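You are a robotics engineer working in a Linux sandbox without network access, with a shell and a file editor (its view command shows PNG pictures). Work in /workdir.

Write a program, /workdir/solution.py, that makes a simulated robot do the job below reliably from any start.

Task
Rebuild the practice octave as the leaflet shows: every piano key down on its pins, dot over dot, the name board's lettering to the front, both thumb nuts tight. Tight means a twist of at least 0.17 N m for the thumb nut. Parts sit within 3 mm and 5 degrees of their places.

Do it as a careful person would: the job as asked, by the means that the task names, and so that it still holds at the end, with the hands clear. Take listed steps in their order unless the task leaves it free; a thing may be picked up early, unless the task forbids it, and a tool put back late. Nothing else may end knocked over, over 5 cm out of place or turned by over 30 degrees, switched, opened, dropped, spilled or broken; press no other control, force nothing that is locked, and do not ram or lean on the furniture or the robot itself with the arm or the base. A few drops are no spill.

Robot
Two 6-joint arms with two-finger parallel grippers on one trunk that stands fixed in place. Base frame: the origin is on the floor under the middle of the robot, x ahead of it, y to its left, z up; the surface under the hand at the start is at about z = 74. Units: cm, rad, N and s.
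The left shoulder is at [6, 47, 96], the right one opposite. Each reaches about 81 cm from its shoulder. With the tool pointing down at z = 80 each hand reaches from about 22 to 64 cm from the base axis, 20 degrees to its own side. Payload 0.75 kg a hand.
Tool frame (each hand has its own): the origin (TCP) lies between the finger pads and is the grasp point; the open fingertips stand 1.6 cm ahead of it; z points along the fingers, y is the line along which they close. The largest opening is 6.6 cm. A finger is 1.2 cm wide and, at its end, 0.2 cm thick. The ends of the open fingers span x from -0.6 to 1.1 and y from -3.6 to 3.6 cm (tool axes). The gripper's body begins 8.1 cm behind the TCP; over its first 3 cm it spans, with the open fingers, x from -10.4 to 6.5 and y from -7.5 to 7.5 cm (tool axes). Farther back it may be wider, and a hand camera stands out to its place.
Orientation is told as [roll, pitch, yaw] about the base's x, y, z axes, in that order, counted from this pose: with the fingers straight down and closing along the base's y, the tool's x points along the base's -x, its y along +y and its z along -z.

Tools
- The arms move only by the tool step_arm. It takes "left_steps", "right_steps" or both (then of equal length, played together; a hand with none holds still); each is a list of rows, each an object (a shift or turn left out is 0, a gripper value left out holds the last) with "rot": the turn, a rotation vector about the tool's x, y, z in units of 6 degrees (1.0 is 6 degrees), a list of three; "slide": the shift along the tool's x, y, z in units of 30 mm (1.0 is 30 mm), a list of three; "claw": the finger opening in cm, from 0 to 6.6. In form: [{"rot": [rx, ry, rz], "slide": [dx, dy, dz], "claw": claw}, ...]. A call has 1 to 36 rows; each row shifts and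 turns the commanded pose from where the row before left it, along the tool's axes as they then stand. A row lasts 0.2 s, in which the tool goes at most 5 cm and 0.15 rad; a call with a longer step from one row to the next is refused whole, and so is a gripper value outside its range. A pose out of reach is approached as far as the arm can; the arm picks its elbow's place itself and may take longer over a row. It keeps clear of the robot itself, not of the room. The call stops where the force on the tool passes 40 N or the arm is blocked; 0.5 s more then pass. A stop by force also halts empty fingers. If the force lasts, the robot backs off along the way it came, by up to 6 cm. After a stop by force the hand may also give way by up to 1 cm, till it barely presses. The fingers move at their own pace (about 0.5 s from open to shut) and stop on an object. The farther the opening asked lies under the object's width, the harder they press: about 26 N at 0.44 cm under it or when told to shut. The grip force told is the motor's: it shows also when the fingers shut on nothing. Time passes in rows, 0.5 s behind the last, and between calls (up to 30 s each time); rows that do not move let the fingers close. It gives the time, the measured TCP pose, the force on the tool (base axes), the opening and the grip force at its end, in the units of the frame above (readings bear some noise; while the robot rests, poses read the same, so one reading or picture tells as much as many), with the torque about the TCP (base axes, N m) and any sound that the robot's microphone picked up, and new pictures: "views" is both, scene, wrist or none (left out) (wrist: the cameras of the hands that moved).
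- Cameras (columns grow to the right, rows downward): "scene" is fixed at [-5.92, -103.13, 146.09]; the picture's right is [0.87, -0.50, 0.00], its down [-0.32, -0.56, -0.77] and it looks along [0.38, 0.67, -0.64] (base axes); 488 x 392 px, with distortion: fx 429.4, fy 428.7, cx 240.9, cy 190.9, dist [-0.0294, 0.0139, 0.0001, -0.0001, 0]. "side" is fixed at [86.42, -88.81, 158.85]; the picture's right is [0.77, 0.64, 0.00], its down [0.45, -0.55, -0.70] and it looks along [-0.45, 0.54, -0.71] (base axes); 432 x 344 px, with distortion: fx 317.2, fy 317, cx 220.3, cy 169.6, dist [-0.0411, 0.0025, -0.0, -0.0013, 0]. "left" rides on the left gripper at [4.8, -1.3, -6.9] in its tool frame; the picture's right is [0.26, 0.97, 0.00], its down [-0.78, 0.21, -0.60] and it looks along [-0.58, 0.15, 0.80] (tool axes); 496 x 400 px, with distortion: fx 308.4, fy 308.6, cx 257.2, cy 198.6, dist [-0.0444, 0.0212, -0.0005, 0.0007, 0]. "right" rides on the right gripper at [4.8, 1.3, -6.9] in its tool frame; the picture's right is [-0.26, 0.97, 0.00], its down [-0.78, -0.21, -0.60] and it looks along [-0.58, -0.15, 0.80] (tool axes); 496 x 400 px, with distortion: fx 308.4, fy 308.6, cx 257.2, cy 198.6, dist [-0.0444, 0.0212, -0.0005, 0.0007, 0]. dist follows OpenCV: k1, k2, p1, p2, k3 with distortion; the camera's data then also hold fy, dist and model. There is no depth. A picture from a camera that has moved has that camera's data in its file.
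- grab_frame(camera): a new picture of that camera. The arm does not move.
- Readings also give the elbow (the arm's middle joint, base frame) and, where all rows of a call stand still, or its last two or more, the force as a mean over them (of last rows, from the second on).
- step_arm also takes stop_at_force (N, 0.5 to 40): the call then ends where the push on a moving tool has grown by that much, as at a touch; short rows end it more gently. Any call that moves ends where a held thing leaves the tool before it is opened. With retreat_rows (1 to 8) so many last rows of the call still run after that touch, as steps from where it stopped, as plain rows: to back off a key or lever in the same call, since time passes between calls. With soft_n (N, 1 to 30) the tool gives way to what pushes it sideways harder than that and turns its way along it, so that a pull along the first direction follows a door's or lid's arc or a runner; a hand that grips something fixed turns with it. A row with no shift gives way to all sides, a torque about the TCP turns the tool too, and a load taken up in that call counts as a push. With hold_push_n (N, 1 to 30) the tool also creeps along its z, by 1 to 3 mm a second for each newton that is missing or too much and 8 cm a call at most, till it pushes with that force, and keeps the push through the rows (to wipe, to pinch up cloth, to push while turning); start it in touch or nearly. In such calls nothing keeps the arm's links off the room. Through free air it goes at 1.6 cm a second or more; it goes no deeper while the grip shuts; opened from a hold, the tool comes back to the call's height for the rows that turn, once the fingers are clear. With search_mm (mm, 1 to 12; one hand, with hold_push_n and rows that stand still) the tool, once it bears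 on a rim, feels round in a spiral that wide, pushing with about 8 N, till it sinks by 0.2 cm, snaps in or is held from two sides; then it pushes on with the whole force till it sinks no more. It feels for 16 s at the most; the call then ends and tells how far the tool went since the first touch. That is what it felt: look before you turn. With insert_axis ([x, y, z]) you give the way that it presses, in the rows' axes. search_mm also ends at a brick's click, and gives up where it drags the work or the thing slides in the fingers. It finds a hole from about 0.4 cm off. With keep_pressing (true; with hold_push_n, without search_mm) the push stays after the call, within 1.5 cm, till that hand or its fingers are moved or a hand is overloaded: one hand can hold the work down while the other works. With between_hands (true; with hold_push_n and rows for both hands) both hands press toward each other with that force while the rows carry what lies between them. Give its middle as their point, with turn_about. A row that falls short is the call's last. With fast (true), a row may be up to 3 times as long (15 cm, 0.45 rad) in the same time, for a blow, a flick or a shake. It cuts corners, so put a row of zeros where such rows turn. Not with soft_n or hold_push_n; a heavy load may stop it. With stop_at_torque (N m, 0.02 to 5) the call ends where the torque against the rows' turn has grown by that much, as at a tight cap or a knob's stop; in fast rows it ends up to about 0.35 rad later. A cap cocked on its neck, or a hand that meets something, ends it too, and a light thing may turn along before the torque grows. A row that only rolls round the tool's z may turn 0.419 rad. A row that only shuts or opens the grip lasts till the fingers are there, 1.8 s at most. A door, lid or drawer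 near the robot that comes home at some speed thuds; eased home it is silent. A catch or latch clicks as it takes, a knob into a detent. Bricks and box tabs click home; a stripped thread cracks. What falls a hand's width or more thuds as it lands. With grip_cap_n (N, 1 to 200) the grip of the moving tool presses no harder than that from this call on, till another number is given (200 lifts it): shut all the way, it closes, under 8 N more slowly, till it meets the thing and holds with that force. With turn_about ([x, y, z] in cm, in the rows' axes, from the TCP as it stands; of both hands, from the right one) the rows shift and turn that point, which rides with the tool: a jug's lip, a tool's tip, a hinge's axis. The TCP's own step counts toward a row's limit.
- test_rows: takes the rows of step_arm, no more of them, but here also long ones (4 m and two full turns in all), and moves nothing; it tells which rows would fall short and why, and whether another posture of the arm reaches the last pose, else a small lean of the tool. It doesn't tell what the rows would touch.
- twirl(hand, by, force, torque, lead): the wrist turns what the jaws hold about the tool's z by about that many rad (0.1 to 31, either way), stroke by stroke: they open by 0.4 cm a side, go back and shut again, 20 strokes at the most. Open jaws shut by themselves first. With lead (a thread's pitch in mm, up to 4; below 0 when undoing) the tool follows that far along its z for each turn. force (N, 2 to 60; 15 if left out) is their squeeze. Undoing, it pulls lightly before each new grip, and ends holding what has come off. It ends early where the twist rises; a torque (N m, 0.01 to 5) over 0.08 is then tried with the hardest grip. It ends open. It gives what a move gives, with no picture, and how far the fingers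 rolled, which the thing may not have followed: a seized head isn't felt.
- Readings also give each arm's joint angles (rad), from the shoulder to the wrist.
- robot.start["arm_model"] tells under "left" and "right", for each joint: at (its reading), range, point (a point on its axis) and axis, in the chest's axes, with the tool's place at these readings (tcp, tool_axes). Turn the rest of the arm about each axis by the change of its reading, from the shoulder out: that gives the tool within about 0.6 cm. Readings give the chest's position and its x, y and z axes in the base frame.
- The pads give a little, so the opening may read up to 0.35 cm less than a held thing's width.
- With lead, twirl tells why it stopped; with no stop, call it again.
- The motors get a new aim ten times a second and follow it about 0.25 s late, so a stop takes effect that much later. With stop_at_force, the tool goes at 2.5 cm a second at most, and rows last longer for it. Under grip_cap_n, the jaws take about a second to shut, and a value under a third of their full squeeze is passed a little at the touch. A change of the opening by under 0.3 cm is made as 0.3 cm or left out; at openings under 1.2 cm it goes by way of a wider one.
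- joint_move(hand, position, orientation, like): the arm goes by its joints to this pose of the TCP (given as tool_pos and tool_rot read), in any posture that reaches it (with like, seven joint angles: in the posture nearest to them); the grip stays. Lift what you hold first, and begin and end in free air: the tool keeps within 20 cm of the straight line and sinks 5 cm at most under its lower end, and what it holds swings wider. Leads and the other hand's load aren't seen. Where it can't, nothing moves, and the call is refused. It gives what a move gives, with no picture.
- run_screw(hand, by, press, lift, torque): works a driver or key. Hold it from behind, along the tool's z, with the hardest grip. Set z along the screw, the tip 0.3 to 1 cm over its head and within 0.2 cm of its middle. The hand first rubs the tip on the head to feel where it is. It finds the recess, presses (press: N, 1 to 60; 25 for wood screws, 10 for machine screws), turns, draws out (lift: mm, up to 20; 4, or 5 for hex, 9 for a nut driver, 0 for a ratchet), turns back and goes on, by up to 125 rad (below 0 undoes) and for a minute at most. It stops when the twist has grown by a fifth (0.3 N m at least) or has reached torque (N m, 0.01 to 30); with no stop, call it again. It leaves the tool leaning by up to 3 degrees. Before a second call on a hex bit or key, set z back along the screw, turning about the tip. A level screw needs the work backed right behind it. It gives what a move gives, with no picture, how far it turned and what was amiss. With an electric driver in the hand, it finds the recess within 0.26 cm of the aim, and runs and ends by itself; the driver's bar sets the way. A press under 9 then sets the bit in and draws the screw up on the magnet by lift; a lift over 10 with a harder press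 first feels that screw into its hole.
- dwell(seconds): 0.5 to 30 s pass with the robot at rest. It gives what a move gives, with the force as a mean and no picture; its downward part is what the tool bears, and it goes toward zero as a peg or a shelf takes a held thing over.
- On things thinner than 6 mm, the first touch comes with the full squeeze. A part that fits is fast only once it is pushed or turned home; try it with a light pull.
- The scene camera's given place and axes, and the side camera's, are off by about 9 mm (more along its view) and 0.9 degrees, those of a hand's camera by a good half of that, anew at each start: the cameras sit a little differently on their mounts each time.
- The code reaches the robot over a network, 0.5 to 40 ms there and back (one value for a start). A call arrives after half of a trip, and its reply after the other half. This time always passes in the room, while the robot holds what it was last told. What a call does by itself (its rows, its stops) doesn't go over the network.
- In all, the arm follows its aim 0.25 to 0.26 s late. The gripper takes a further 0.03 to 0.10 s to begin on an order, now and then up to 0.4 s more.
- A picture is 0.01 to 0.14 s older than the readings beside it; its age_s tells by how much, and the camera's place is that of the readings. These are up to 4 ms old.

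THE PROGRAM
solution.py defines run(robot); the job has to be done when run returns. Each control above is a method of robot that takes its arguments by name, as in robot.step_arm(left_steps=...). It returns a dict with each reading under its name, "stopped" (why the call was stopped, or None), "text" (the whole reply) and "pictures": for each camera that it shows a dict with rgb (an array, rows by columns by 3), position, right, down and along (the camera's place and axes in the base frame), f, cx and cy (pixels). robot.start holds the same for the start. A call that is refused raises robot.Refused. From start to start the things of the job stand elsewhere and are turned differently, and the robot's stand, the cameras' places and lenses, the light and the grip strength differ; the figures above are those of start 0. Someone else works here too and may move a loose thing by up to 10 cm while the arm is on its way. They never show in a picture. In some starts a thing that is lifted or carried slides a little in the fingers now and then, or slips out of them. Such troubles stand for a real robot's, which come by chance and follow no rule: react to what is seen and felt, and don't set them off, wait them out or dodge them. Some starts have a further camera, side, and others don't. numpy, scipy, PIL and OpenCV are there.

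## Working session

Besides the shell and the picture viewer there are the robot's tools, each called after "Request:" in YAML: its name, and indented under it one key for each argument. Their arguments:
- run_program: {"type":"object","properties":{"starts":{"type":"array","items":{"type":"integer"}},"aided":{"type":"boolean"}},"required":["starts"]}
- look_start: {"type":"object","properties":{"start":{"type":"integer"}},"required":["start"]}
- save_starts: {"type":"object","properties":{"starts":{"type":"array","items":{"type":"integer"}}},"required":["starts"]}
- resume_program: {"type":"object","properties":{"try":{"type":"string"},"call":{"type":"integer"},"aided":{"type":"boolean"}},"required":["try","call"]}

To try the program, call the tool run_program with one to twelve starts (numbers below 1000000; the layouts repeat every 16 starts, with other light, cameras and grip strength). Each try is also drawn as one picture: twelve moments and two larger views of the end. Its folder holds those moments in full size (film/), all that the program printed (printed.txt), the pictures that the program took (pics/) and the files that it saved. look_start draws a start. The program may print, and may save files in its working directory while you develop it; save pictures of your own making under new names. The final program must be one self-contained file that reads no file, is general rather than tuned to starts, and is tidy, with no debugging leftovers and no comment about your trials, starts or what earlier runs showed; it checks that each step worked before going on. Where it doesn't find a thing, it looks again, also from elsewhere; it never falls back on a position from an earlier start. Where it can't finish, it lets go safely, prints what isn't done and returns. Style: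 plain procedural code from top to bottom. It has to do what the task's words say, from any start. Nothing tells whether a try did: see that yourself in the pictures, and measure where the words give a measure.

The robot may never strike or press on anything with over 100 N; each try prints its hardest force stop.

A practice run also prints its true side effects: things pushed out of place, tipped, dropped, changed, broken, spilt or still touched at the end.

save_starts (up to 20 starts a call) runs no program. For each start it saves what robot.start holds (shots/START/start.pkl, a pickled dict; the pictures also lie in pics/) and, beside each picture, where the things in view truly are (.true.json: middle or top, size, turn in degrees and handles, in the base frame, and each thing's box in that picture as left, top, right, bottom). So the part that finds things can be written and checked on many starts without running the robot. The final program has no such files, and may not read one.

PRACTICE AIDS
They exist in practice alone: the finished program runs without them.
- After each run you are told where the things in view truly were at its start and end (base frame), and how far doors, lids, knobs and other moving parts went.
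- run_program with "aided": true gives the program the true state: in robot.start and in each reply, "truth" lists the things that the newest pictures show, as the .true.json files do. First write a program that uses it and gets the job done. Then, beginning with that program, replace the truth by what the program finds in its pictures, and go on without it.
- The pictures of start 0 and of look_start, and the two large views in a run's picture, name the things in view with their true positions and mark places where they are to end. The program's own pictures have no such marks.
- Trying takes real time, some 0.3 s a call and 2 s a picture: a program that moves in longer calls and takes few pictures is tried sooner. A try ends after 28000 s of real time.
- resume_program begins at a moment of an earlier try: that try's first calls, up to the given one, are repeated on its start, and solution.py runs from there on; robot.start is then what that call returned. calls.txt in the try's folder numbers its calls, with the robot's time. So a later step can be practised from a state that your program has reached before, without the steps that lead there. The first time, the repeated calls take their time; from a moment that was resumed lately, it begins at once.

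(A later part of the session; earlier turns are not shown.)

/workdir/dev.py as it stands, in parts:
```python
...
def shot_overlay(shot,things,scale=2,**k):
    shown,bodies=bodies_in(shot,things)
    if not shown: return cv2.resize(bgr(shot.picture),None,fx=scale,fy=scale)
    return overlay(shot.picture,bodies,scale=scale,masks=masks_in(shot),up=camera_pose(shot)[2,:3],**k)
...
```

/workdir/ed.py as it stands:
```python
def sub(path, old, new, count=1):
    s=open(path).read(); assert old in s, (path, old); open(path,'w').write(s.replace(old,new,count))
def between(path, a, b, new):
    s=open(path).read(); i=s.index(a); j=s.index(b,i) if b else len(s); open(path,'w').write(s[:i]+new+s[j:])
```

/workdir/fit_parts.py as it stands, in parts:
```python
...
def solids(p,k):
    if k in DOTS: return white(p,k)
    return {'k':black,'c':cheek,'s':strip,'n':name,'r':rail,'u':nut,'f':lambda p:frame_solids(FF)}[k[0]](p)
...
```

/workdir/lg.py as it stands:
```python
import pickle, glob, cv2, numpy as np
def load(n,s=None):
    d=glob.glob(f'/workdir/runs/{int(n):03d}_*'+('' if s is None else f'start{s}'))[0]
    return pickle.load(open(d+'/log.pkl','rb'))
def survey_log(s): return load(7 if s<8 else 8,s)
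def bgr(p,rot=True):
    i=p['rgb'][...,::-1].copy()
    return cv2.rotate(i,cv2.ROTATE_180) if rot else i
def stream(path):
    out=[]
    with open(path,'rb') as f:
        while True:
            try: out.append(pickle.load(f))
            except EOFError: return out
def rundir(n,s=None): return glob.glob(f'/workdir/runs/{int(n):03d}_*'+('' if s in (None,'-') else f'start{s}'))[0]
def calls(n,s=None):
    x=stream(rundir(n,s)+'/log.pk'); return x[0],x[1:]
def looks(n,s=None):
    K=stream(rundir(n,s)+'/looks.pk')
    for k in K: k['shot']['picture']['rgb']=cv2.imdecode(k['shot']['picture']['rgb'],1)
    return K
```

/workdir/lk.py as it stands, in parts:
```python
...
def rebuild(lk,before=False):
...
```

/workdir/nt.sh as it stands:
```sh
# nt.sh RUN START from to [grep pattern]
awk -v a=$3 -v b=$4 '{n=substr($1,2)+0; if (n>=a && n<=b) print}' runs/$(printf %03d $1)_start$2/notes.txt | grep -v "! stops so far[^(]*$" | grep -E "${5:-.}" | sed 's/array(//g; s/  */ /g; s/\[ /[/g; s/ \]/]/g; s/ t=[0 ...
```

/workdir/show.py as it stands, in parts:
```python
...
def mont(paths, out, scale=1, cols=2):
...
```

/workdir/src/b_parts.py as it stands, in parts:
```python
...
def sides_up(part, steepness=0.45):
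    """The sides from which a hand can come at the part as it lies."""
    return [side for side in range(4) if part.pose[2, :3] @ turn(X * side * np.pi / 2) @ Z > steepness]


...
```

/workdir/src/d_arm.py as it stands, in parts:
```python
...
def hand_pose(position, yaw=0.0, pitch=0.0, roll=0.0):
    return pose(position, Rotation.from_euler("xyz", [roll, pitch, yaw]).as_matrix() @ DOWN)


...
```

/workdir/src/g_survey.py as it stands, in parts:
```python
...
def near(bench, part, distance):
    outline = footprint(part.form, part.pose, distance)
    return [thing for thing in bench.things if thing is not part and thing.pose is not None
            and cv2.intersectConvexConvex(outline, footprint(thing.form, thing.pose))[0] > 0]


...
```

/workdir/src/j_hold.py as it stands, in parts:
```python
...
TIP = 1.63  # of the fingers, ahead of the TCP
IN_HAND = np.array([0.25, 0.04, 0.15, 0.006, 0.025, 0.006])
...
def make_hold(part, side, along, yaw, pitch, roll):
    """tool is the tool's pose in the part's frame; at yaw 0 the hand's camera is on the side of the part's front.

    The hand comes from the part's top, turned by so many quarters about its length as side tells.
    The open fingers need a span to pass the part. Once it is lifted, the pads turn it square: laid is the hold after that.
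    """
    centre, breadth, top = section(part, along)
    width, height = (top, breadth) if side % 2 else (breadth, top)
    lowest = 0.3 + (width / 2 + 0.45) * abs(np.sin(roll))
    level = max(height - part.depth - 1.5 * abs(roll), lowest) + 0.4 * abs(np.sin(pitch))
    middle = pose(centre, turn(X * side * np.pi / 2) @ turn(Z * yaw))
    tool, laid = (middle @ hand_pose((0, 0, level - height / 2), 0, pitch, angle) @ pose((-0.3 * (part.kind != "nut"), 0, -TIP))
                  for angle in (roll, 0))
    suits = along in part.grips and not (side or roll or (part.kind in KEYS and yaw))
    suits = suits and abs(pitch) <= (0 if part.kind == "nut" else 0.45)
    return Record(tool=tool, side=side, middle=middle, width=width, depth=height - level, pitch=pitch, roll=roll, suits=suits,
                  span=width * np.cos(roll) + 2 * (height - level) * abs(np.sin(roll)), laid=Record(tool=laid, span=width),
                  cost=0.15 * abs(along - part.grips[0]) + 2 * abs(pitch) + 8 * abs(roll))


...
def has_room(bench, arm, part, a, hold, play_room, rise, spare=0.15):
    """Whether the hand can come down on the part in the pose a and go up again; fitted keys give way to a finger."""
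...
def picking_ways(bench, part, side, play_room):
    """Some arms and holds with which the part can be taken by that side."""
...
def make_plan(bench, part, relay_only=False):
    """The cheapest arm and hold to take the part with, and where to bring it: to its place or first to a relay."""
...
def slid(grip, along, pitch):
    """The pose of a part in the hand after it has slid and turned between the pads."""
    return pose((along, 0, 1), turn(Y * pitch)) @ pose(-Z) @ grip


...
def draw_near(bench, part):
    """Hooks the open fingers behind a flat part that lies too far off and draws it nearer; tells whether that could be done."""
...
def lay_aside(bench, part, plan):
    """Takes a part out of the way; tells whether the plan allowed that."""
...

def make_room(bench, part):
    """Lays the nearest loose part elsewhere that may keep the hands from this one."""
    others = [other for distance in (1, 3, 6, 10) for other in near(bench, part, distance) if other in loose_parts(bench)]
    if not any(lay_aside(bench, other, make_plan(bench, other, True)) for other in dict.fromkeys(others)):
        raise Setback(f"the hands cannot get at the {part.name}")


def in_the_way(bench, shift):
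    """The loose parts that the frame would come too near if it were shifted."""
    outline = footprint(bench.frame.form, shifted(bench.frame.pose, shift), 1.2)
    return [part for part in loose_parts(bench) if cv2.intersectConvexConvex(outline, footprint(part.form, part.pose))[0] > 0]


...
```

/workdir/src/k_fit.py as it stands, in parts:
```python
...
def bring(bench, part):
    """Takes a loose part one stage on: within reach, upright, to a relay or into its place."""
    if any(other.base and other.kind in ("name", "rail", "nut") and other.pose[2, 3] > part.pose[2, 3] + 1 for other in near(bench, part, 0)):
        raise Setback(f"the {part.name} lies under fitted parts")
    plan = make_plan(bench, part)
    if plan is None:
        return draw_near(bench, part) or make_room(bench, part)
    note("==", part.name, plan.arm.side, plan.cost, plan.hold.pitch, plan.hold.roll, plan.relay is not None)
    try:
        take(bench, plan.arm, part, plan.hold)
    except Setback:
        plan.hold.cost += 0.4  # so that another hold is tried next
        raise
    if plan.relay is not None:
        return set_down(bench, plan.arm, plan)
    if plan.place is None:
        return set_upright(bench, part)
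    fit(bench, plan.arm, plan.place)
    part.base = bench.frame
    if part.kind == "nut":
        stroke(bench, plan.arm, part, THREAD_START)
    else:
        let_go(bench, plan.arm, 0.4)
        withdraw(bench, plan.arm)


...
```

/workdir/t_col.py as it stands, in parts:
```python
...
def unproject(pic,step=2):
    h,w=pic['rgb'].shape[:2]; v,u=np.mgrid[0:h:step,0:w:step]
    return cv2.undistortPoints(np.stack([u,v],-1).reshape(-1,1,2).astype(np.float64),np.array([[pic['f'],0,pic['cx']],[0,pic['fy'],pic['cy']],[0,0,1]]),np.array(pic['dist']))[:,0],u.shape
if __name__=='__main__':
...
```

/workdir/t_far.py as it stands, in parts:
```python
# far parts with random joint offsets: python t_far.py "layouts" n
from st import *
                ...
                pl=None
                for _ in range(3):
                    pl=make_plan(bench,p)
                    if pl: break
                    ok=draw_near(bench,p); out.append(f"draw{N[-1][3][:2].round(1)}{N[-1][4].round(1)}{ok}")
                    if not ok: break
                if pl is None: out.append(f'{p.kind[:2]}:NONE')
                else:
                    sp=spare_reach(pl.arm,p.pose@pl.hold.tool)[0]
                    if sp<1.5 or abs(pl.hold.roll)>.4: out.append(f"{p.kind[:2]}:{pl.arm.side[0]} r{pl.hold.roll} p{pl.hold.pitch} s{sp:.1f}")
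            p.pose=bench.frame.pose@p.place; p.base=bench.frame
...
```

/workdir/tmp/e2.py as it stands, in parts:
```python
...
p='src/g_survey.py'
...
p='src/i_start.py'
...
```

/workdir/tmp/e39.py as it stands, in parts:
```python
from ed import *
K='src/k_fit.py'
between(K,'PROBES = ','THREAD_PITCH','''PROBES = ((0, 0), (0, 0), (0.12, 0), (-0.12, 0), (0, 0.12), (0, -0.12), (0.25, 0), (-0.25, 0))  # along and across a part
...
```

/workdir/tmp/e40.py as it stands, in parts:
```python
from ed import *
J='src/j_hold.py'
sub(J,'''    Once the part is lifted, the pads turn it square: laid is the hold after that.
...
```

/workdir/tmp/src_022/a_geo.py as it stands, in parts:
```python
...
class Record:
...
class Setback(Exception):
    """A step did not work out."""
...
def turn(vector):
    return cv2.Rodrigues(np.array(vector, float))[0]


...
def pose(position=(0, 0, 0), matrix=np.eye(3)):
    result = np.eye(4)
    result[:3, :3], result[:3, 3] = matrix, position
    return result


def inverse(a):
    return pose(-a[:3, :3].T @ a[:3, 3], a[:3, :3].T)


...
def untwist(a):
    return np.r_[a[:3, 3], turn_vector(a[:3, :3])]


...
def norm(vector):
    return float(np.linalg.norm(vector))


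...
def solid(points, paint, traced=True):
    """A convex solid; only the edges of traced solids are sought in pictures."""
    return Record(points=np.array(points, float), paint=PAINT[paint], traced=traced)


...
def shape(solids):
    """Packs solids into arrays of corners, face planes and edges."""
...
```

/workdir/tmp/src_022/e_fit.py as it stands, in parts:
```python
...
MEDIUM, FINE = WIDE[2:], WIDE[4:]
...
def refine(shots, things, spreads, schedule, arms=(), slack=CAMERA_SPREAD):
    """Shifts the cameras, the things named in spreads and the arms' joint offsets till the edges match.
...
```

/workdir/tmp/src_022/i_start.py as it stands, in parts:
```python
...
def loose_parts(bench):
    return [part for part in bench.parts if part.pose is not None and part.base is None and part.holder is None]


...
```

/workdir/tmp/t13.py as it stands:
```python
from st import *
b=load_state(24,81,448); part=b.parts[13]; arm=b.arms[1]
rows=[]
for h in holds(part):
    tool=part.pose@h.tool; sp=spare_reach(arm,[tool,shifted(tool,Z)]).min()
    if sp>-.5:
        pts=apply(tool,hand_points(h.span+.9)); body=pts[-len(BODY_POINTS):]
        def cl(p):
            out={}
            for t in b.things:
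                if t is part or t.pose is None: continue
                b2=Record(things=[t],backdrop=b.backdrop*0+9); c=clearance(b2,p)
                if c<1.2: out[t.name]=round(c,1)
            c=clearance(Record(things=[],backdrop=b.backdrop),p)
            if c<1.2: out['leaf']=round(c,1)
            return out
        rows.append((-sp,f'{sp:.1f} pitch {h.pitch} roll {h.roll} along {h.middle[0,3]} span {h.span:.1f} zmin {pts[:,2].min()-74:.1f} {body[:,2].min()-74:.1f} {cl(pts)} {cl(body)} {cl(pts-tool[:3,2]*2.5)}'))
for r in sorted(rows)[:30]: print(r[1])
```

```bash
cd /workdir; cat > tmp/e41.py <<'EOF'
from ed import *
J='src/j_hold.py'
between(J,'''    middle = pose(centre, turn(X * side''','''    suits = along in''','''    upper, lower = width / 2 * np.cos(roll) + (height - level) * abs(np.sin(roll)), width / 2 / np.cos(roll)
    middle = pose(centre, turn(X * side * np.pi / 2) @ turn(Z * yaw))
    tool, laid = (middle @ hand_pose((0, 0, level - height / 2), 0, pitch, angle)
                  @ pose((-0.3 * (part.kind != "nut"), np.sign(angle) * (upper - lower) / 2, -TIP)) for angle in (roll, 0))
''')
sub(J,'''span=width * np.cos(roll) + 2 * (height - level) * abs(np.sin(roll)), laid=Record(tool=laid, span=width),
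                  cost=''','''span=upper + lower, laid=Record(tool=laid, span=width),
                  cost=''')
between(J,'def make_room','def in_the_way','''def obstacles(bench, part, plan):
    """The loose parts that keep the hands from a much better hold on this one than the plan has."""
    def with_only(*kept):
        return Record(**{**vars(bench), "things": [thing for thing in bench.things if thing in kept or thing not in others]})

    others = [other for other in loose_parts(bench) if other is not part]
    picks = [pick for side in sides_up(part) if part.kind != "nut" for pick in picking_ways(with_only(), part, side, 0.9)]
    pick = min(picks, key=lambda pick: pick.cost, default=None)
    if pick is None or (plan and plan.cost < pick.cost + 3.5):
        return []
    return [other for other in others if not has_room(with_only(other), pick.arm, part, part.pose, pick.hold, 0.9, 1, -9)]


def make_room(bench, others):
    """Lays one of these loose parts elsewhere; tells whether that could be done."""
    return any(lay_aside(bench, other, make_plan(bench, other, True)) for other in dict.fromkeys(others) if other in loose_parts(bench))


''')
K='src/k_fit.py'
sub(K,'''    if plan is None:
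        return draw_near(bench, part) or make_room(bench, part)
''','''    if (plan is None or plan.cost > 8) and make_room(bench, obstacles(bench, part, plan)):
        return
    if plan is None:
        if draw_near(bench, part) or make_room(bench, [other for reach in (1, 3, 6, 10) for other in near(bench, part, reach)]):
            return
        raise Setback(f"the hands cannot get at the {part.name}")
''')
EOF
python - < tmp/e41.py; python - <<'EOF'
from ed import *
sub('t_far.py','''                    pl=make_plan(bench,p)
                    if pl: break
''','''                    pl=make_plan(bench,p)
                    ob=obstacles(bench,p,pl) if pl is None or pl.cost>8 else []
                    for o in ob:
                        q=make_plan(bench,o,True); out.append(f'aside {o.name} {q and q.relay is not None and untwist(q.relay)[[0,1,5]].round(1)}')
                        if q and q.relay is not None: o.pose=q.relay; break
                    if ob: continue
                    if pl: break
''')
sub('t_far.py','for _ in range(3)','for _ in range(5)')
EOF
python - < tmp/t13.py | head -12 | sed 's/np.float64//g'; time python t_far.py "[1,5,6,14]"
```

```text
1.6 pitch 0.3 roll -0.8 along -1.5 span 4.1 zmin 0.5 2.9 {'front strip': (1.0), 'name board': (-0.3)} {'front strip': (1.0), 'name board': (0.8)} {'name board': (0.0)}
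1.4 pitch -0.6 roll 0.8 along -1.5 span 4.0 zmin 0.7 1.9 {'front strip': (0.8), 'name board': (-0.4)} {'front strip': (0.8), 'name board': (0.8)} {'name board': (-0.3)}
1.4 pitch -0.3 roll 0.8 along -1.5 span 4.1 zmin 0.5 3.1 {'front strip': (0.9), 'name board': (-0.5)} {'front strip': (0.9), 'name board': (1.0)} {'name board': (0.1)}
1.1 pitch -0.1 roll 0.9 along -1.5 span 4.5 zmin 0.0 2.2 {'front strip': (0.2), 'name board': (-0.3)} {'front strip': (0.2)} {'name board': (-0.5)}
1.1 pitch -0.45 roll 0.8 along 0.0 span 4.0 zmin 0.6 2.8 {'front strip': (0.6), 'name board': (-0.5)} {'front strip': (0.6)} {'name board': (-0.1)}
1.1 pitch -0.75 roll 0.9 along -1.5 span 4.3 zmin 0.2 0.2 {'front strip': (0.3), 'name board': (-0.5)} {'front strip': (0.3), 'name board': (-0.2)} {'front strip': (0.0), 'name board': (-0.4)}
1.0 pitch -0.6 roll 0.8 along 0.0 span 4.0 zmin 0.7 1.9 {'front strip': (0.4), 'name board': (-0.5)} {'front strip': (0.4), 'name board': (0.7)} {'name board': (-0.3)}
1.0 pitch -0.75 roll 0.8 along -1.5 span 3.9 zmin 0.9 0.9 {'front strip': (0.8), 'name board': (-0.4)} {'front strip': (0.8), 'name board': (0.6)} {'front strip': (1.1), 'name board': (-0.4)}
0.9 pitch 0.45 roll -0.8 along 0.0 span 4.0 zmin 0.6 2.5 {'front strip': (0.6), 'name board': (-0.3)} {'front strip': (0.6), 'name board': (1.2)} {'name board': (-0.2)}
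0.8 pitch 0.15 roll -0.9 along 0.0 span 4.5 zmin 0.0 2.0 {'front strip': (0.2), 'name board': (-0.5)} {'front strip': (0.2)} {'name board': (-0.5)}
0.8 pitch -0.45 roll 0.8 along -1.5 span 4.0 zmin 0.6 2.8 {'front strip': (0.8), 'name board': (-0.5)} {'front strip': (0.8), 'name board': (0.8)} {'name board': (0.0)}
0.8 pitch -0.2 roll 0.8 along -1.5 span 4.1 zmin 0.5 3.3 {'front strip': (1.1), 'name board': (-0.5)} {'front strip': (1.1)} {'name board': (0.2)}
1 0 aside name board [36.   3.   3.1] | ch:l r-0.8 p0.3 s1.8 | draw[-5.  -3.2][2.5]True
1 -0.01 aside front strip [36.   3.   3.1] | aside name board [39.   0.   3.1] | ch:l r0.8 p-0.45 s1.0 | draw[-5.9 -3.8][1.5]True
5 0 ch:r r0.6 p0 s2.7 | na:l r-0.45 p0.15 s1.9
5 -0.01 ch:r r0.6 p0 s2.4 | na:l r-0.6 p0 s3.9
6 0 ch:r r-0.45 p0 s2.6
6 -0.01 ch:r r-0.45 p0 s2.2
14 0 ch:r r0.7 p0.15 s2.0
14 -0.01 ch:r r0.8 p0 s2.3 | aside name board [36.   3.   3.1] | st:l r-0.6 p0 s2.5
real	0m31.845s
user	0m31.172s
sys	0m0.283s
```

```bash
cd /workdir; grep -n -B9 "has slid" runs/024_start87/notes.txt | sed -E 's/ t=[0-9]+//; s/ +/ /g' | cut -c1-170; cat runs/024_start87/printed.txt | head -20; ls runs/024_start87 | head -20
```

```text
16-[68] inspect 0.45 0.42 67.0 0.24 193.0 [-0.009 -0.003 -0.023 0.002 0.002 -0. ] [-0.138 -0.042 -0.132 0.001 -0.002 0.001]
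17-[70] inspect 0.4 0.4 68.0 0.21 179.0 [-0.001 -0.004 -0.004 0.002 0.002 -0. ] [-0.13 -0.022 -0.173 0.001 -0.001 0. ]
18-[70] hover [ 0.052 0.063 3.426 -0. 0.003 -0.001] -2.7
19-[71] down [ 0.136 0.157 2.829 0.007 -0.005 0.001] [-2.2, -3.4, 0.5]
20-[72] down [ 0.38 0.191 2.013 0.011 -0.014 -0.002] [-5.1, -5.9, 1.8]
21-[73] down [ 0.389 0.196 1.968 0.014 -0.015 -0.002] [4.8, 3.0, 6.6]
22-[74] GUESSES 25 0.09 0.27
23-[74] inspect 0.34 0.37 71.0 0.22 141.0 [-0.155 0.008 1.5 -0. 0.295 -0.002] [-0.153 -0.076 -0.113 0.001 -0.001 -0.001]
24-[74] slip [-0.326 -0.006 0.088 -0.002 0.3 0.001]
25:[74] SETBACK the red key has slid in the hand
--
69-[144] inspect 0.39 0.0 37.0 0.45 99.0 [-0. -0.018 0.007 0.002 0.001 -0.001] [-0.076 0.054 0.044 -0.003 -0. -0.001]
70-[144] hover [-0.038 -0.032 3.382 -0.001 0.006 0. ] -3.1
71-[145] down [ 0.107 0.025 2.538 0.002 -0.002 0.011] [-0.3, 0.2, 0.5]
72-[146] down [ 0.195 0.044 1.573 0.004 -0.006 0.011] [-1.8, -2.0, -0.1]
73-[147] down [ 0.164 0.043 1.463 0.004 -0.006 0.012] [-5.9, -5.7, -0.3]
74-[148] swung [ 0.087 0.041 1.487 0.005 -0.004 0.007] [-0.1, -0.1, -1.2]
75-[149] GUESSES 25 0.19 0.36
76-[149] inspect 0.44 0.44 73.0 0.48 106.0 [ 1.123 0.011 1.748 0.001 0.315 -0. ] [-0.073 0.067 0.084 -0.002 0. 0.001]
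77-[149] slip [ 0.018 -0.02 -0.042 -0.004 0.324 0. ]
78:[149] SETBACK the orange key has slid in the hand
Setback: the red key has slid in the hand.
Setback: the orange key has slid in the hand.
The octave is rebuilt and both thumb nuts are tight.
calls.txt
film
film.png
log.pk
looks.pk
notes.txt
pics
printed.txt
solution.py
state_0.pkl
state_112.pkl
state_128.pkl
state_149.pkl
state_180.pkl
state_203.pkl
state_225.pkl
state_244.pkl
state_268.pkl
state_291.pkl
state_308.pkl
```

```bash
cd /workdir; W=170 ./nt.sh 24 87 55 150 | grep -v checkpoint | head -75; python lk.py 24 87 "[68,70,74,141,144,149]" 1.2 3
```

```text
[55] frame sought [np.float64(0.6883896926012891), np.float64(0.6883594438558729)] [-0.043 0.299 0. 0. 0. -0.01]
[55] == red key right 0.0 0 0 False
[57] sight red key right 0.4 0.39 139.0 [0.016 -0.082 0. -0. -0. 0.007] [-0.124 -0.05 -0.096 -0.006 0.003 -0.002]
[59] sight red key right 0.63 0.52 186.0 [0.043 0.009 0. 0. -0. -0.001] [-0.105 0.013 -0.044 -0.006 -0. -0.003]
[61] gripped 1.19 [0.003 -0.011 -0.028 -0.002 0.004 -0.]
[63] inspect 0.51 0.33 91.0 0.46 19.0 [-0.011 0.01 -0.022 0.002 0.001 0.001] [-0.116 0.075 -0.017 0. 0. -0.001]
[65] inspect 0.46 0.33 71.0 0.24 207.0 [0.001 -0.005 -0.029 0.002 0.005 0.001] [-0.166 -0.072 -0.08 0.003 0.001 0.001]
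[68] inspect 0.45 0.42 67.0 0.24 193.0 [-0.009 -0.003 -0.023 0.002 0.002 -0.] [-0.138 -0.042 -0.132 0.001 -0.002 0.001]
[70] inspect 0.4 0.4 68.0 0.21 179.0 [-0.001 -0.004 -0.004 0.002 0.002 -0.] [-0.13 -0.022 -0.173 0.001 -0.001 0.]
[70] hover [0.052 0.063 3.426 -0. 0.003 -0.001] -2.7
[71] down [0.136 0.157 2.829 0.007 -0.005 0.001] [-2.2, -3.4, 0.5]
[72] down [0.38 0.191 2.013 0.011 -0.014 -0.002] [-5.1, -5.9, 1.8]
[73] down [0.389 0.196 1.968 0.014 -0.015 -0.002] [4.8, 3.0, 6.6]
[74] GUESSES 25 0.09 0.27
[74] inspect 0.34 0.37 71.0 0.22 141.0 [-0.155 0.008 1.5 -0. 0.295 -0.002] [-0.153 -0.076 -0.113 0.001 -0.001 -0.001]
[74] slip [-0.326 -0.006 0.088 -0.002 0.3 0.001]
[74] SETBACK the red key has slid in the hand
[77] inspect 0.28 0.17 94.0 0.4 143.0 [0.064 0.011 0.04 0. -0.005 0.] [0.09 -0.101 -0.111 0.002 0.001 -0.]
[80] set down [-0.026 0.067 0.174 0.005 -0.003 -0.001] 0.3
[82] == red key right 0.0 0 0 False
[84] sight red key right 0.26 0.18 143.0 [0.041 -0.14 0. -0. 0. 0.] [0.117 -0.146 -0.072 -0. 0.002 -0.]
[86] sight red key right 0.5 0.2 183.0 [0.032 -0.004 0. -0. -0. -0.001] [0.17 -0.105 0.008 0.002 0.002 0.001]
[88] gripped 1.19 [-0.055 -0.006 0.116 0.001 0. 0.005]
[90] GUESSES 29 0.13 0.24
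[90] inspect 0.3 0.0 60.0 0.59 85.0 [-1.6 0.011 0.069 0.002 -0.008 0.001] [0.075 -0.033 -0.107 0.001 0.002 -0.001]
[92] inspect 0.46 0.0 37.0 0.54 127.0 [0. -0. 0. 0.001 0.003 0.] [-0.024 0.079 0.118 -0.003 -0. -0.001]
[95] inspect 0.4 0.0 38.0 0.48 92.0 [0. -0.001 0.005 0.001 0.003 0.] [-0.059 0.114 0.122 -0.002 0.003 0.001]
[97] inspect 0.36 0.0 38.0 0.47 102.0 [0. -0. 0.006 0.001 0.003 0.001] [-0.067 0.131 0.089 -0.002 0.002 -0.001]
[97] hover [-0.006 -0.052 3.343 -0.001 0.005 0.001] -0.5
[98] down [0.19 0.097 2.544 0.004 -0.004 0.003] [1.8, 1.8, 0.6]
[99] down [0.3 0.164 1.936 0.008 -0.008 0.003] [8.5, 8.1, 8.6]
[100] GUESSES 25 0.22 0.28
[100] inspect 0.35 0.36 73.0 0.53 70.0 [1.368 -0.006 0.991 0.001 0.151 0.001] [-0.05 0.063 0.152 -0.004 -0.001 0.001]
[100] threaded [1.65 0.149 2.849 0.008 0.142 0.001] [6.2, 4.5, 6.6]
[102] inspect 0.36 0.36 73.0 0.49 91.0 [0.004 -0.003 -0.008 0.001 0.002 0.] [-0.057 0.06 0.116 -0.004 0.001 -0.001]
[104] inspect 0.45 0.47 74.0 0.43 170.0 [-0.021 -0.005 0.009 0.002 0.015 0.003] [-0.113 0.065 0.175 -0.003 0.004 0.003]
[105] hover [0.023 -0.017 3.243 0.001 0.004 0.003] -0.4
[106] down [0.045 -0.062 2.323 0.001 -0.002 -0.001] [-2.5, -3.2, -2.5]
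[107] down [-0.016 0.027 1.167 0.001 0.001 0.001] [2.3, 2.4, -2.7]
[108] inspect 0.45 0.39 67.0 0.42 206.0 [-0.017 -0.009 0.009 0.002 0.013 0.002] [-0.071 0.022 0.199 -0.005 -0.002 -0.001]
[108] threaded [-0.047 0.004 1.16 -0.006 0.014 0.] [0.4, 0.8, -1.8]
[112] checked 0.6 0.58 339.0 [0.043 -0.021 0.042 -0.01 -0.003 0.001] [0.009 0.076] [24.843 -16.657 74. 0. 0. -0.002] [-0.018 -0.129 0.171 -0.005 -0.001 -0.001]
[112] == orange key left 1.62 0 0 True
[115] sight orange key left 0.45 0.44 149.0 [0.04 -0.01 0. -0. -0. -0.001] [-0.057 -0.187 -0.117 -0.005 -0. 0.001]
[117] sight orange key left 0.66 0.47 193.0 [0.103 0.016 -0. -0. -0. 0.001] [-0.059 -0.024 -0.085 0.003 -0.002 -0.]
[119] gripped 1.14 [0.041 0.003 -0.035 0.002 0.002 0.]
[121] inspect 0.73 0.51 120.0 0.0 0.0 [-0.017 0.023 -0.075 -0.008 0.005 0.001] [-0.074 -0.006 -0.081 0.002 0.001 -0.001]
[123] inspect 0.68 0.43 121.0 0.54 351.0 [0.007 0.012 -0.021 -0.007 -0.002 0.] [0. 0.173 0.182 -0.004 0.001 -0.001]
[126] set down [-0.004 -0.019 0.15 0.001 0.001 -0.002] -1.6
[128] == orange key right 0.0 0 0 False
[131] sight orange key right 0.46 0.24 145.0 [-0.133 -0.192 -0. -0. 0. 0.002] [0.007 -0.17 -0.004 -0.001 0.004 0.]
[133] sight orange key right 0.59 0.16 181.0 [0.023 -0.188 -0. -0. -0. -0.001] [0.108 -0.061 -0.125 0.002 0.002 0.]
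[135] gripped 1.14 [-0.009 -0.056 0.1 -0.002 0.001 0.002]
[137] GUESSES 29 0.12 0.23
[137] inspect 0.28 0.0 60.0 0.34 98.0 [-1.6 -0.017 0.068 0.002 -0.006 -0.001] [0.05 -0.092 -0.036 0.001 0.002 -0.001]
[139] inspect 0.34 0.0 38.0 0.47 174.0 [-0. -0.021 -0.029 0.002 0.002 -0.001] [-0.046 0.058 0.064 -0.003 -0. 0.]
[142] inspect 0.39 0.0 37.0 0.47 119.0 [-0. -0.021 -0.006 0.003 0.009 0.] [-0.053 0.06 0.095 -0.001 -0.001 0.002]
[144] inspect 0.39 0.0 37.0 0.45 99.0 [-0. -0.018 0.007 0.002 0.001 -0.001] [-0.076 0.054 0.044 -0.003 -0. -0.001]
[144] hover [-0.038 -0.032 3.382 -0.001 0.006 0.] -3.1
[145] down [0.107 0.025 2.538 0.002 -0.002 0.011] [-0.3, 0.2, 0.5]
[146] down [0.195 0.044 1.573 0.004 -0.006 0.011] [-1.8, -2.0, -0.1]
[147] down [0.164 0.043 1.463 0.004 -0.006 0.012] [-5.9, -5.7, -0.3]
[148] swung [0.087 0.041 1.487 0.005 -0.004 0.007] [-0.1, -0.1, -1.2]
[149] GUESSES 25 0.19 0.36
[149] inspect 0.44 0.44 73.0 0.48 106.0 [1.123 0.011 1.748 0.001 0.315 -0.] [-0.073 0.067 0.084 -0.002 0. 0.001]
[149] slip [0.018 -0.02 -0.042 -0.004 0.324 0.]
[149] SETBACK the orange key has slid in the hand
```

View /workdir/tmp/a.png

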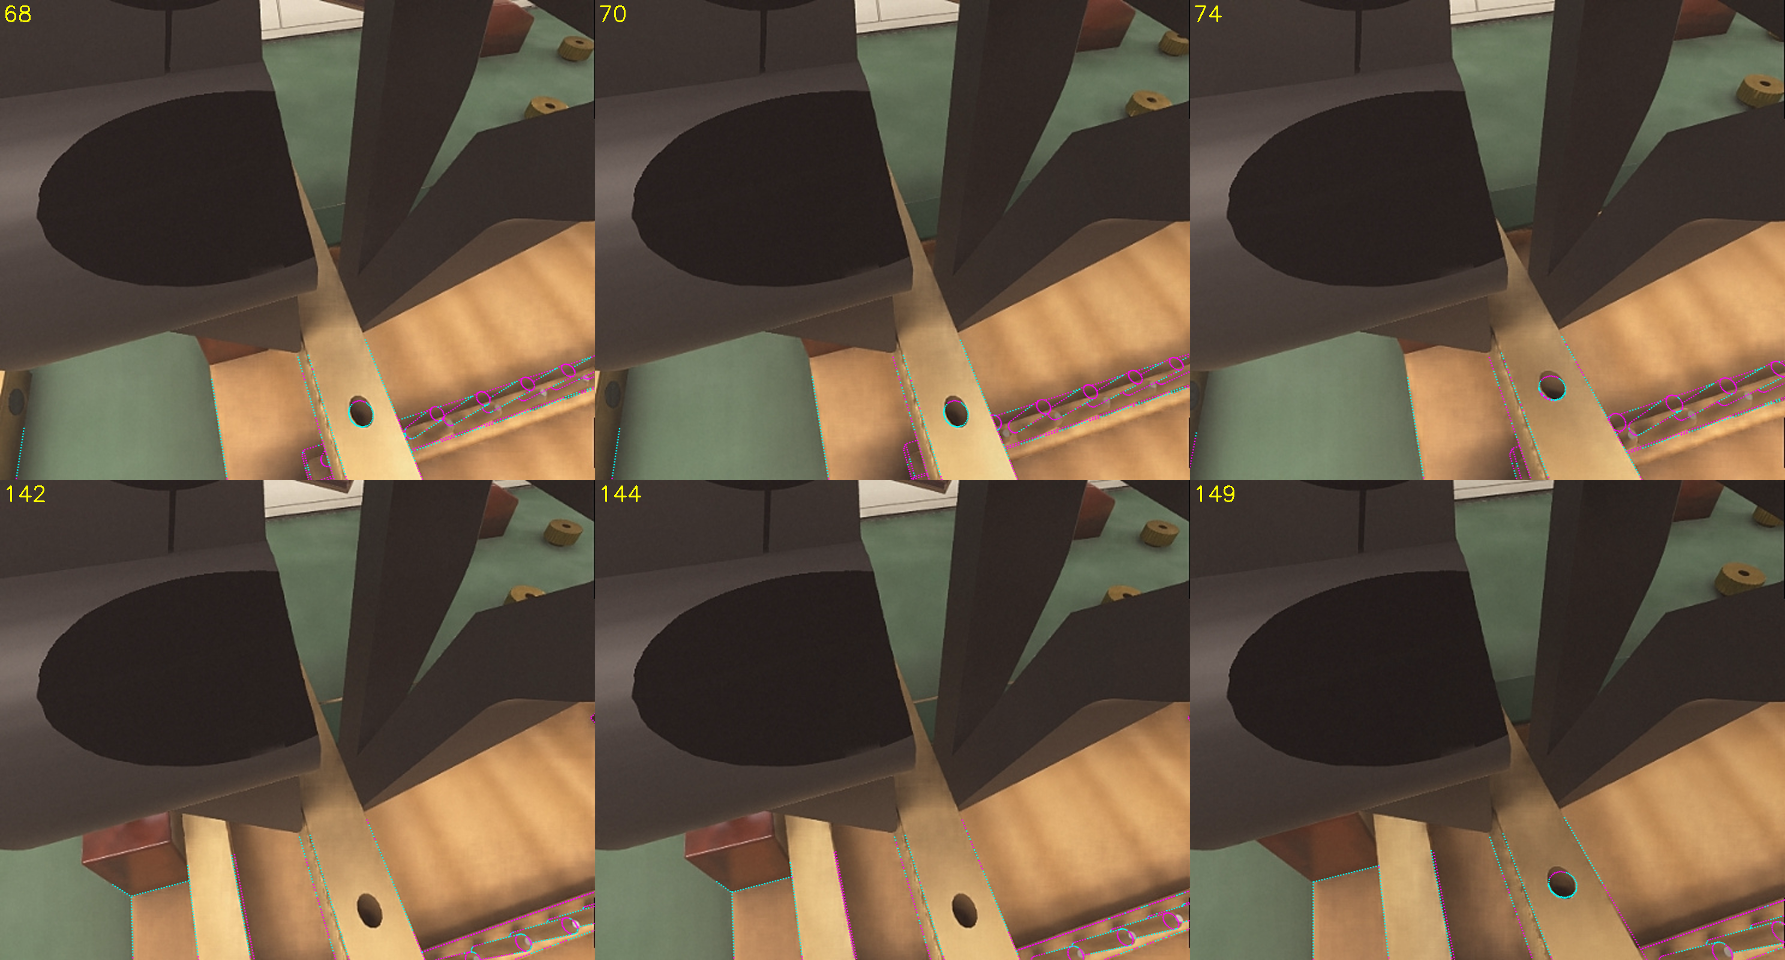

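```bash
cd /workdir; cat > tmp/t14.py <<'EOF'
from st import *
import lk
K={k['n']:k for k in lg.looks(24,87)}
ims=[]
for n in (90,137):
    shot,things=lk.rebuild(K[n],True); shot.slack=np.zeros(6)
    part=[t for t in things if t.holder is shot.arm][0]; g=part.grip
    ims.append(shot_overlay(shot,things,2))
    for along in (0,.4,-.4,-1.6):
        part.grip=slid(g,along,0); shot.slack=np.zeros(6)
        m=refine([shot],things,{part:IN_HAND},MEDIUM)[part]; print(n,along,round(m.overall,2),m.good,m.found,m.sought,untwist(inverse(g)@part.grip))
        if along==0: ims.append(shot_overlay(shot,things,2))
mont(ims,'tmp/a.png',.75,2)
EOF
python - < tmp/t14.py
```

```text
90 0 0.21 False [ 1.321 19.369  0.515] [14.345 72.679  3.976] [-0.156  0.01   0.061  0.002 -0.008  0.   ]
90 0.4 0.21 False [ 1.413 20.438  0.528] [17.943 75.137  3.919] [-0.411  0.011  0.074  0.002 -0.006  0.   ]
90 -0.4 0.2 False [ 0.501 18.996  0.472] [14.653 71.193  4.153] [ 0.303  0.01   0.065  0.002 -0.006  0.   ]
90 -1.6 0.27 False [ 0.035 24.269  0.93 ] [16.438 63.558  4.005] [1.599 0.013 0.109 0.002 0.001 0.001]
137 0 0.2 False [ 0.268 19.029  0.791] [14.228 73.471  4.302] [ 0.084 -0.02   0.086  0.002 -0.003 -0.001]
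137 0.4 0.21 False [ 1.961 19.32   0.792] [17.91  75.043  4.047] [-0.325 -0.02   0.082  0.002 -0.003 -0.001]
137 -0.4 0.19 False [ 0.018 17.861  0.726] [14.607 71.056  4.337] [ 0.397 -0.02   0.087  0.002 -0.003 -0.001]
137 -1.6 0.26 False [ 0.053 22.231  1.194] [17.082 60.804  4.114] [ 1.609 -0.022  0.098  0.002  0.001  0.   ]
```

View /workdir/tmp/a.png

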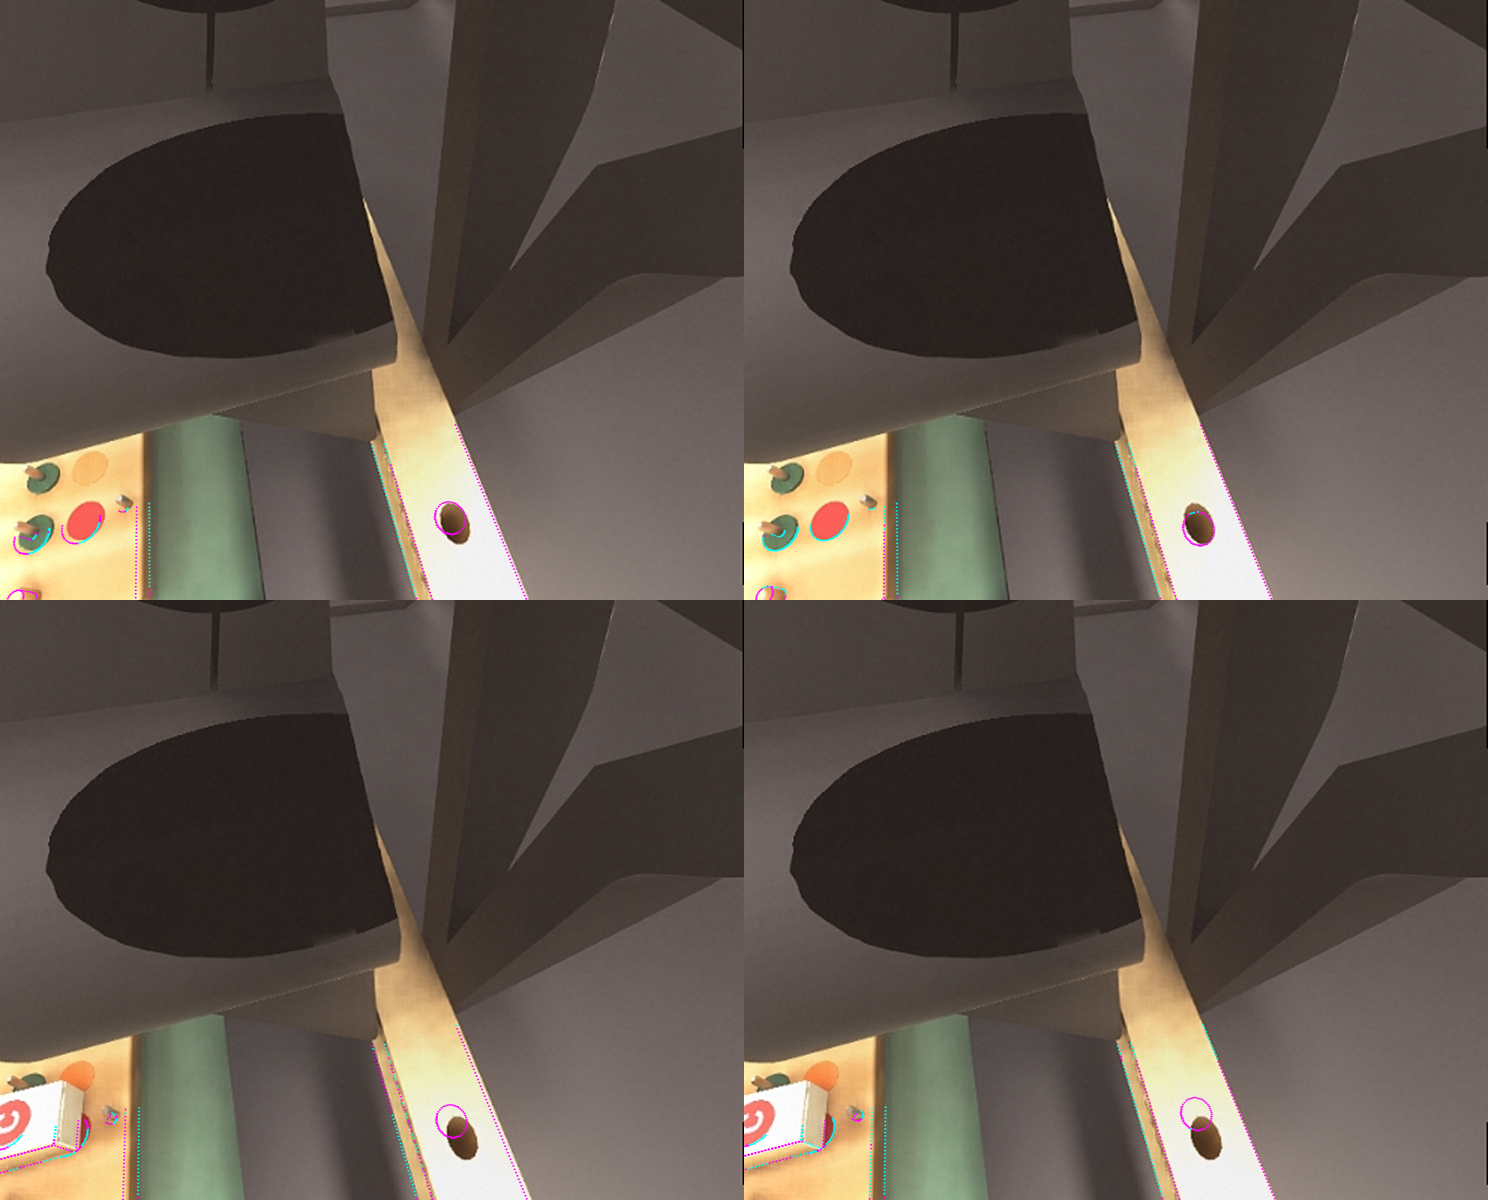

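```bash
cd /workdir; grep -n "def rod" -A6 src/a_geo.py; grep -n "def solid" -A22 src/a_geo.py; cat > tmp/t15.py <<'EOF'
from st import *
import lk, dev
def oval(x,y,a,b,z):
    t=(np.arange(12)+.5)*np.pi/6
    return solid([(x+a*np.cos(u),y+b*np.sin(u),h) for u in t for h in (z-.02,z+.005)],'hole',False)
cases=[]
for st in (80,83,85,87):
    K=lg.looks(24,st); got=[]
    for k in K:
        held=[n for n,t in enumerate(k['things']) if t['held']==k['shot']['arm']['side']]
        if held and 2<=held[0]<15 and k['things'][held[0]]['pose'][2,3]<81 and norm(k['things'][held[0]]['pose'][:2,3]-k['things'][held[0]]['place'][:2,3]-k['things'][0]['pose'][:2,3])<1: got.append((k,held[0]))
    cases+=got[::5]
print(len(cases))
for a,b in ((.23,.23),(.27,.22),(.3,.22),(.33,.22),(.3,.2),(.3,.24)):
    res=[]
    for k,n in cases:
        shot,things=lk.rebuild(k); p=things[n]; g=p.grip
        p.solids=p.solids[:-1]+[oval(2.2 if n<10 else -.15,p.tail,a,b,1.79)]; p.form=shape(p.solids)
        m=refine([shot],things,{p:IN_HAND},MEDIUM[1:],slack=None)[p]
        res.append((n>=10,m.found[0]/(m.sought[0]+1),m.overall,untwist(inverse(g)@p.grip)[0]))
    res=np.array(res); w=res[:,0]==0
    print(a,b,'white',res[w,1:].mean(0),res[w,3].std().round(3),'black',res[~w,1:].mean(0),res[~w,3].std().round(3),flush=True)
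EOF
python - < tmp/t15.py
```

```text
103:def rod(x, y, radius, zs, paint, sides=12, traced=True):
104-    angles = (np.arange(sides) + 0.5) * 2 * np.pi / sides
105-    radius = radius * (1 + 3.3 / sides ** 2)
106-    return solid([(x + radius * np.cos(a), y + radius * np.sin(a), z) for z in zs for a in angles], paint, traced)
107-
108-
109-def padded(rows, length):
94:def solid(points, paint, traced=True):
95-    """A convex solid; only the edges of traced solids are sought in pictures."""
96-    return Record(points=np.array(points, float), paint=PAINT[paint], traced=traced)
97-
98-
99-def box(xs, ys, zs, paint, traced=True):
100-    return solid(list(itertools.product(xs, ys, zs)), paint, traced)
101-
102-
103-def rod(x, y, radius, zs, paint, sides=12, traced=True):
104-    angles = (np.arange(sides) + 0.5) * 2 * np.pi / sides
105-    radius = radius * (1 + 3.3 / sides ** 2)
106-    return solid([(x + radius * np.cos(a), y + radius * np.sin(a), z) for z in zs for a in angles], paint, traced)
107-
108-
109-def padded(rows, length):
110-    return rows[np.minimum(np.arange(length), len(rows) - 1)]
111-
112-
113-def shape(solids):
114-    """Packs solids into arrays of corners, face planes and edges."""
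115-    all_planes, edges, faces = [], [], []
116-    for number, item in enumerate(solids):
21
0.23 0.23 white [0.395 0.512 0.001] 0.031 black [ 0.283  0.396 -0.003] 0.011
0.27 0.22 white [0.395 0.512 0.001] 0.031 black [ 0.283  0.396 -0.003] 0.011
0.3 0.22 white [0.395 0.512 0.001] 0.031 black [ 0.283  0.396 -0.003] 0.011
0.33 0.22 white [0.395 0.512 0.001] 0.031 black [ 0.283  0.396 -0.003] 0.011
0.3 0.2 white [0.395 0.512 0.001] 0.031 black [ 0.283  0.396 -0.003] 0.011
0.3 0.24 white [0.395 0.512 0.001] 0.031 black [ 0.283  0.396 -0.003] 0.011
```

```bash
cd /workdir; sed -i "s/,'hole',False)/,'hole')/; s/(.3,.2),(.3,.24)/(.3,.2),(.3,.24),(.36,.22)/; s/got\[::5\]/got[::3]/" tmp/t15.py; python - < tmp/t15.py
```

```text
30
0.23 0.23 white [ 0.493  0.506 -0.004] 0.004 black [ 0.471  0.404 -0.004] 0.002
0.27 0.22 white [0.547 0.536 0.021] 0.01 black [0.594 0.461 0.027] 0.006
0.3 0.22 white [0.716 0.567 0.037] 0.017 black [0.729 0.495 0.047] 0.006
0.33 0.22 white [0.546 0.541 0.056] 0.023 black [0.495 0.442 0.071] 0.003
0.3 0.2 white [0.697 0.549 0.032] 0.015 black [0.709 0.47  0.039] 0.007
0.3 0.24 white [0.692 0.54  0.043] 0.019 black [0.683 0.45  0.054] 0.002
0.36 0.22 white [0.487 0.514 0.079] 0.031 black [0.469 0.425 0.071] 0.037
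```

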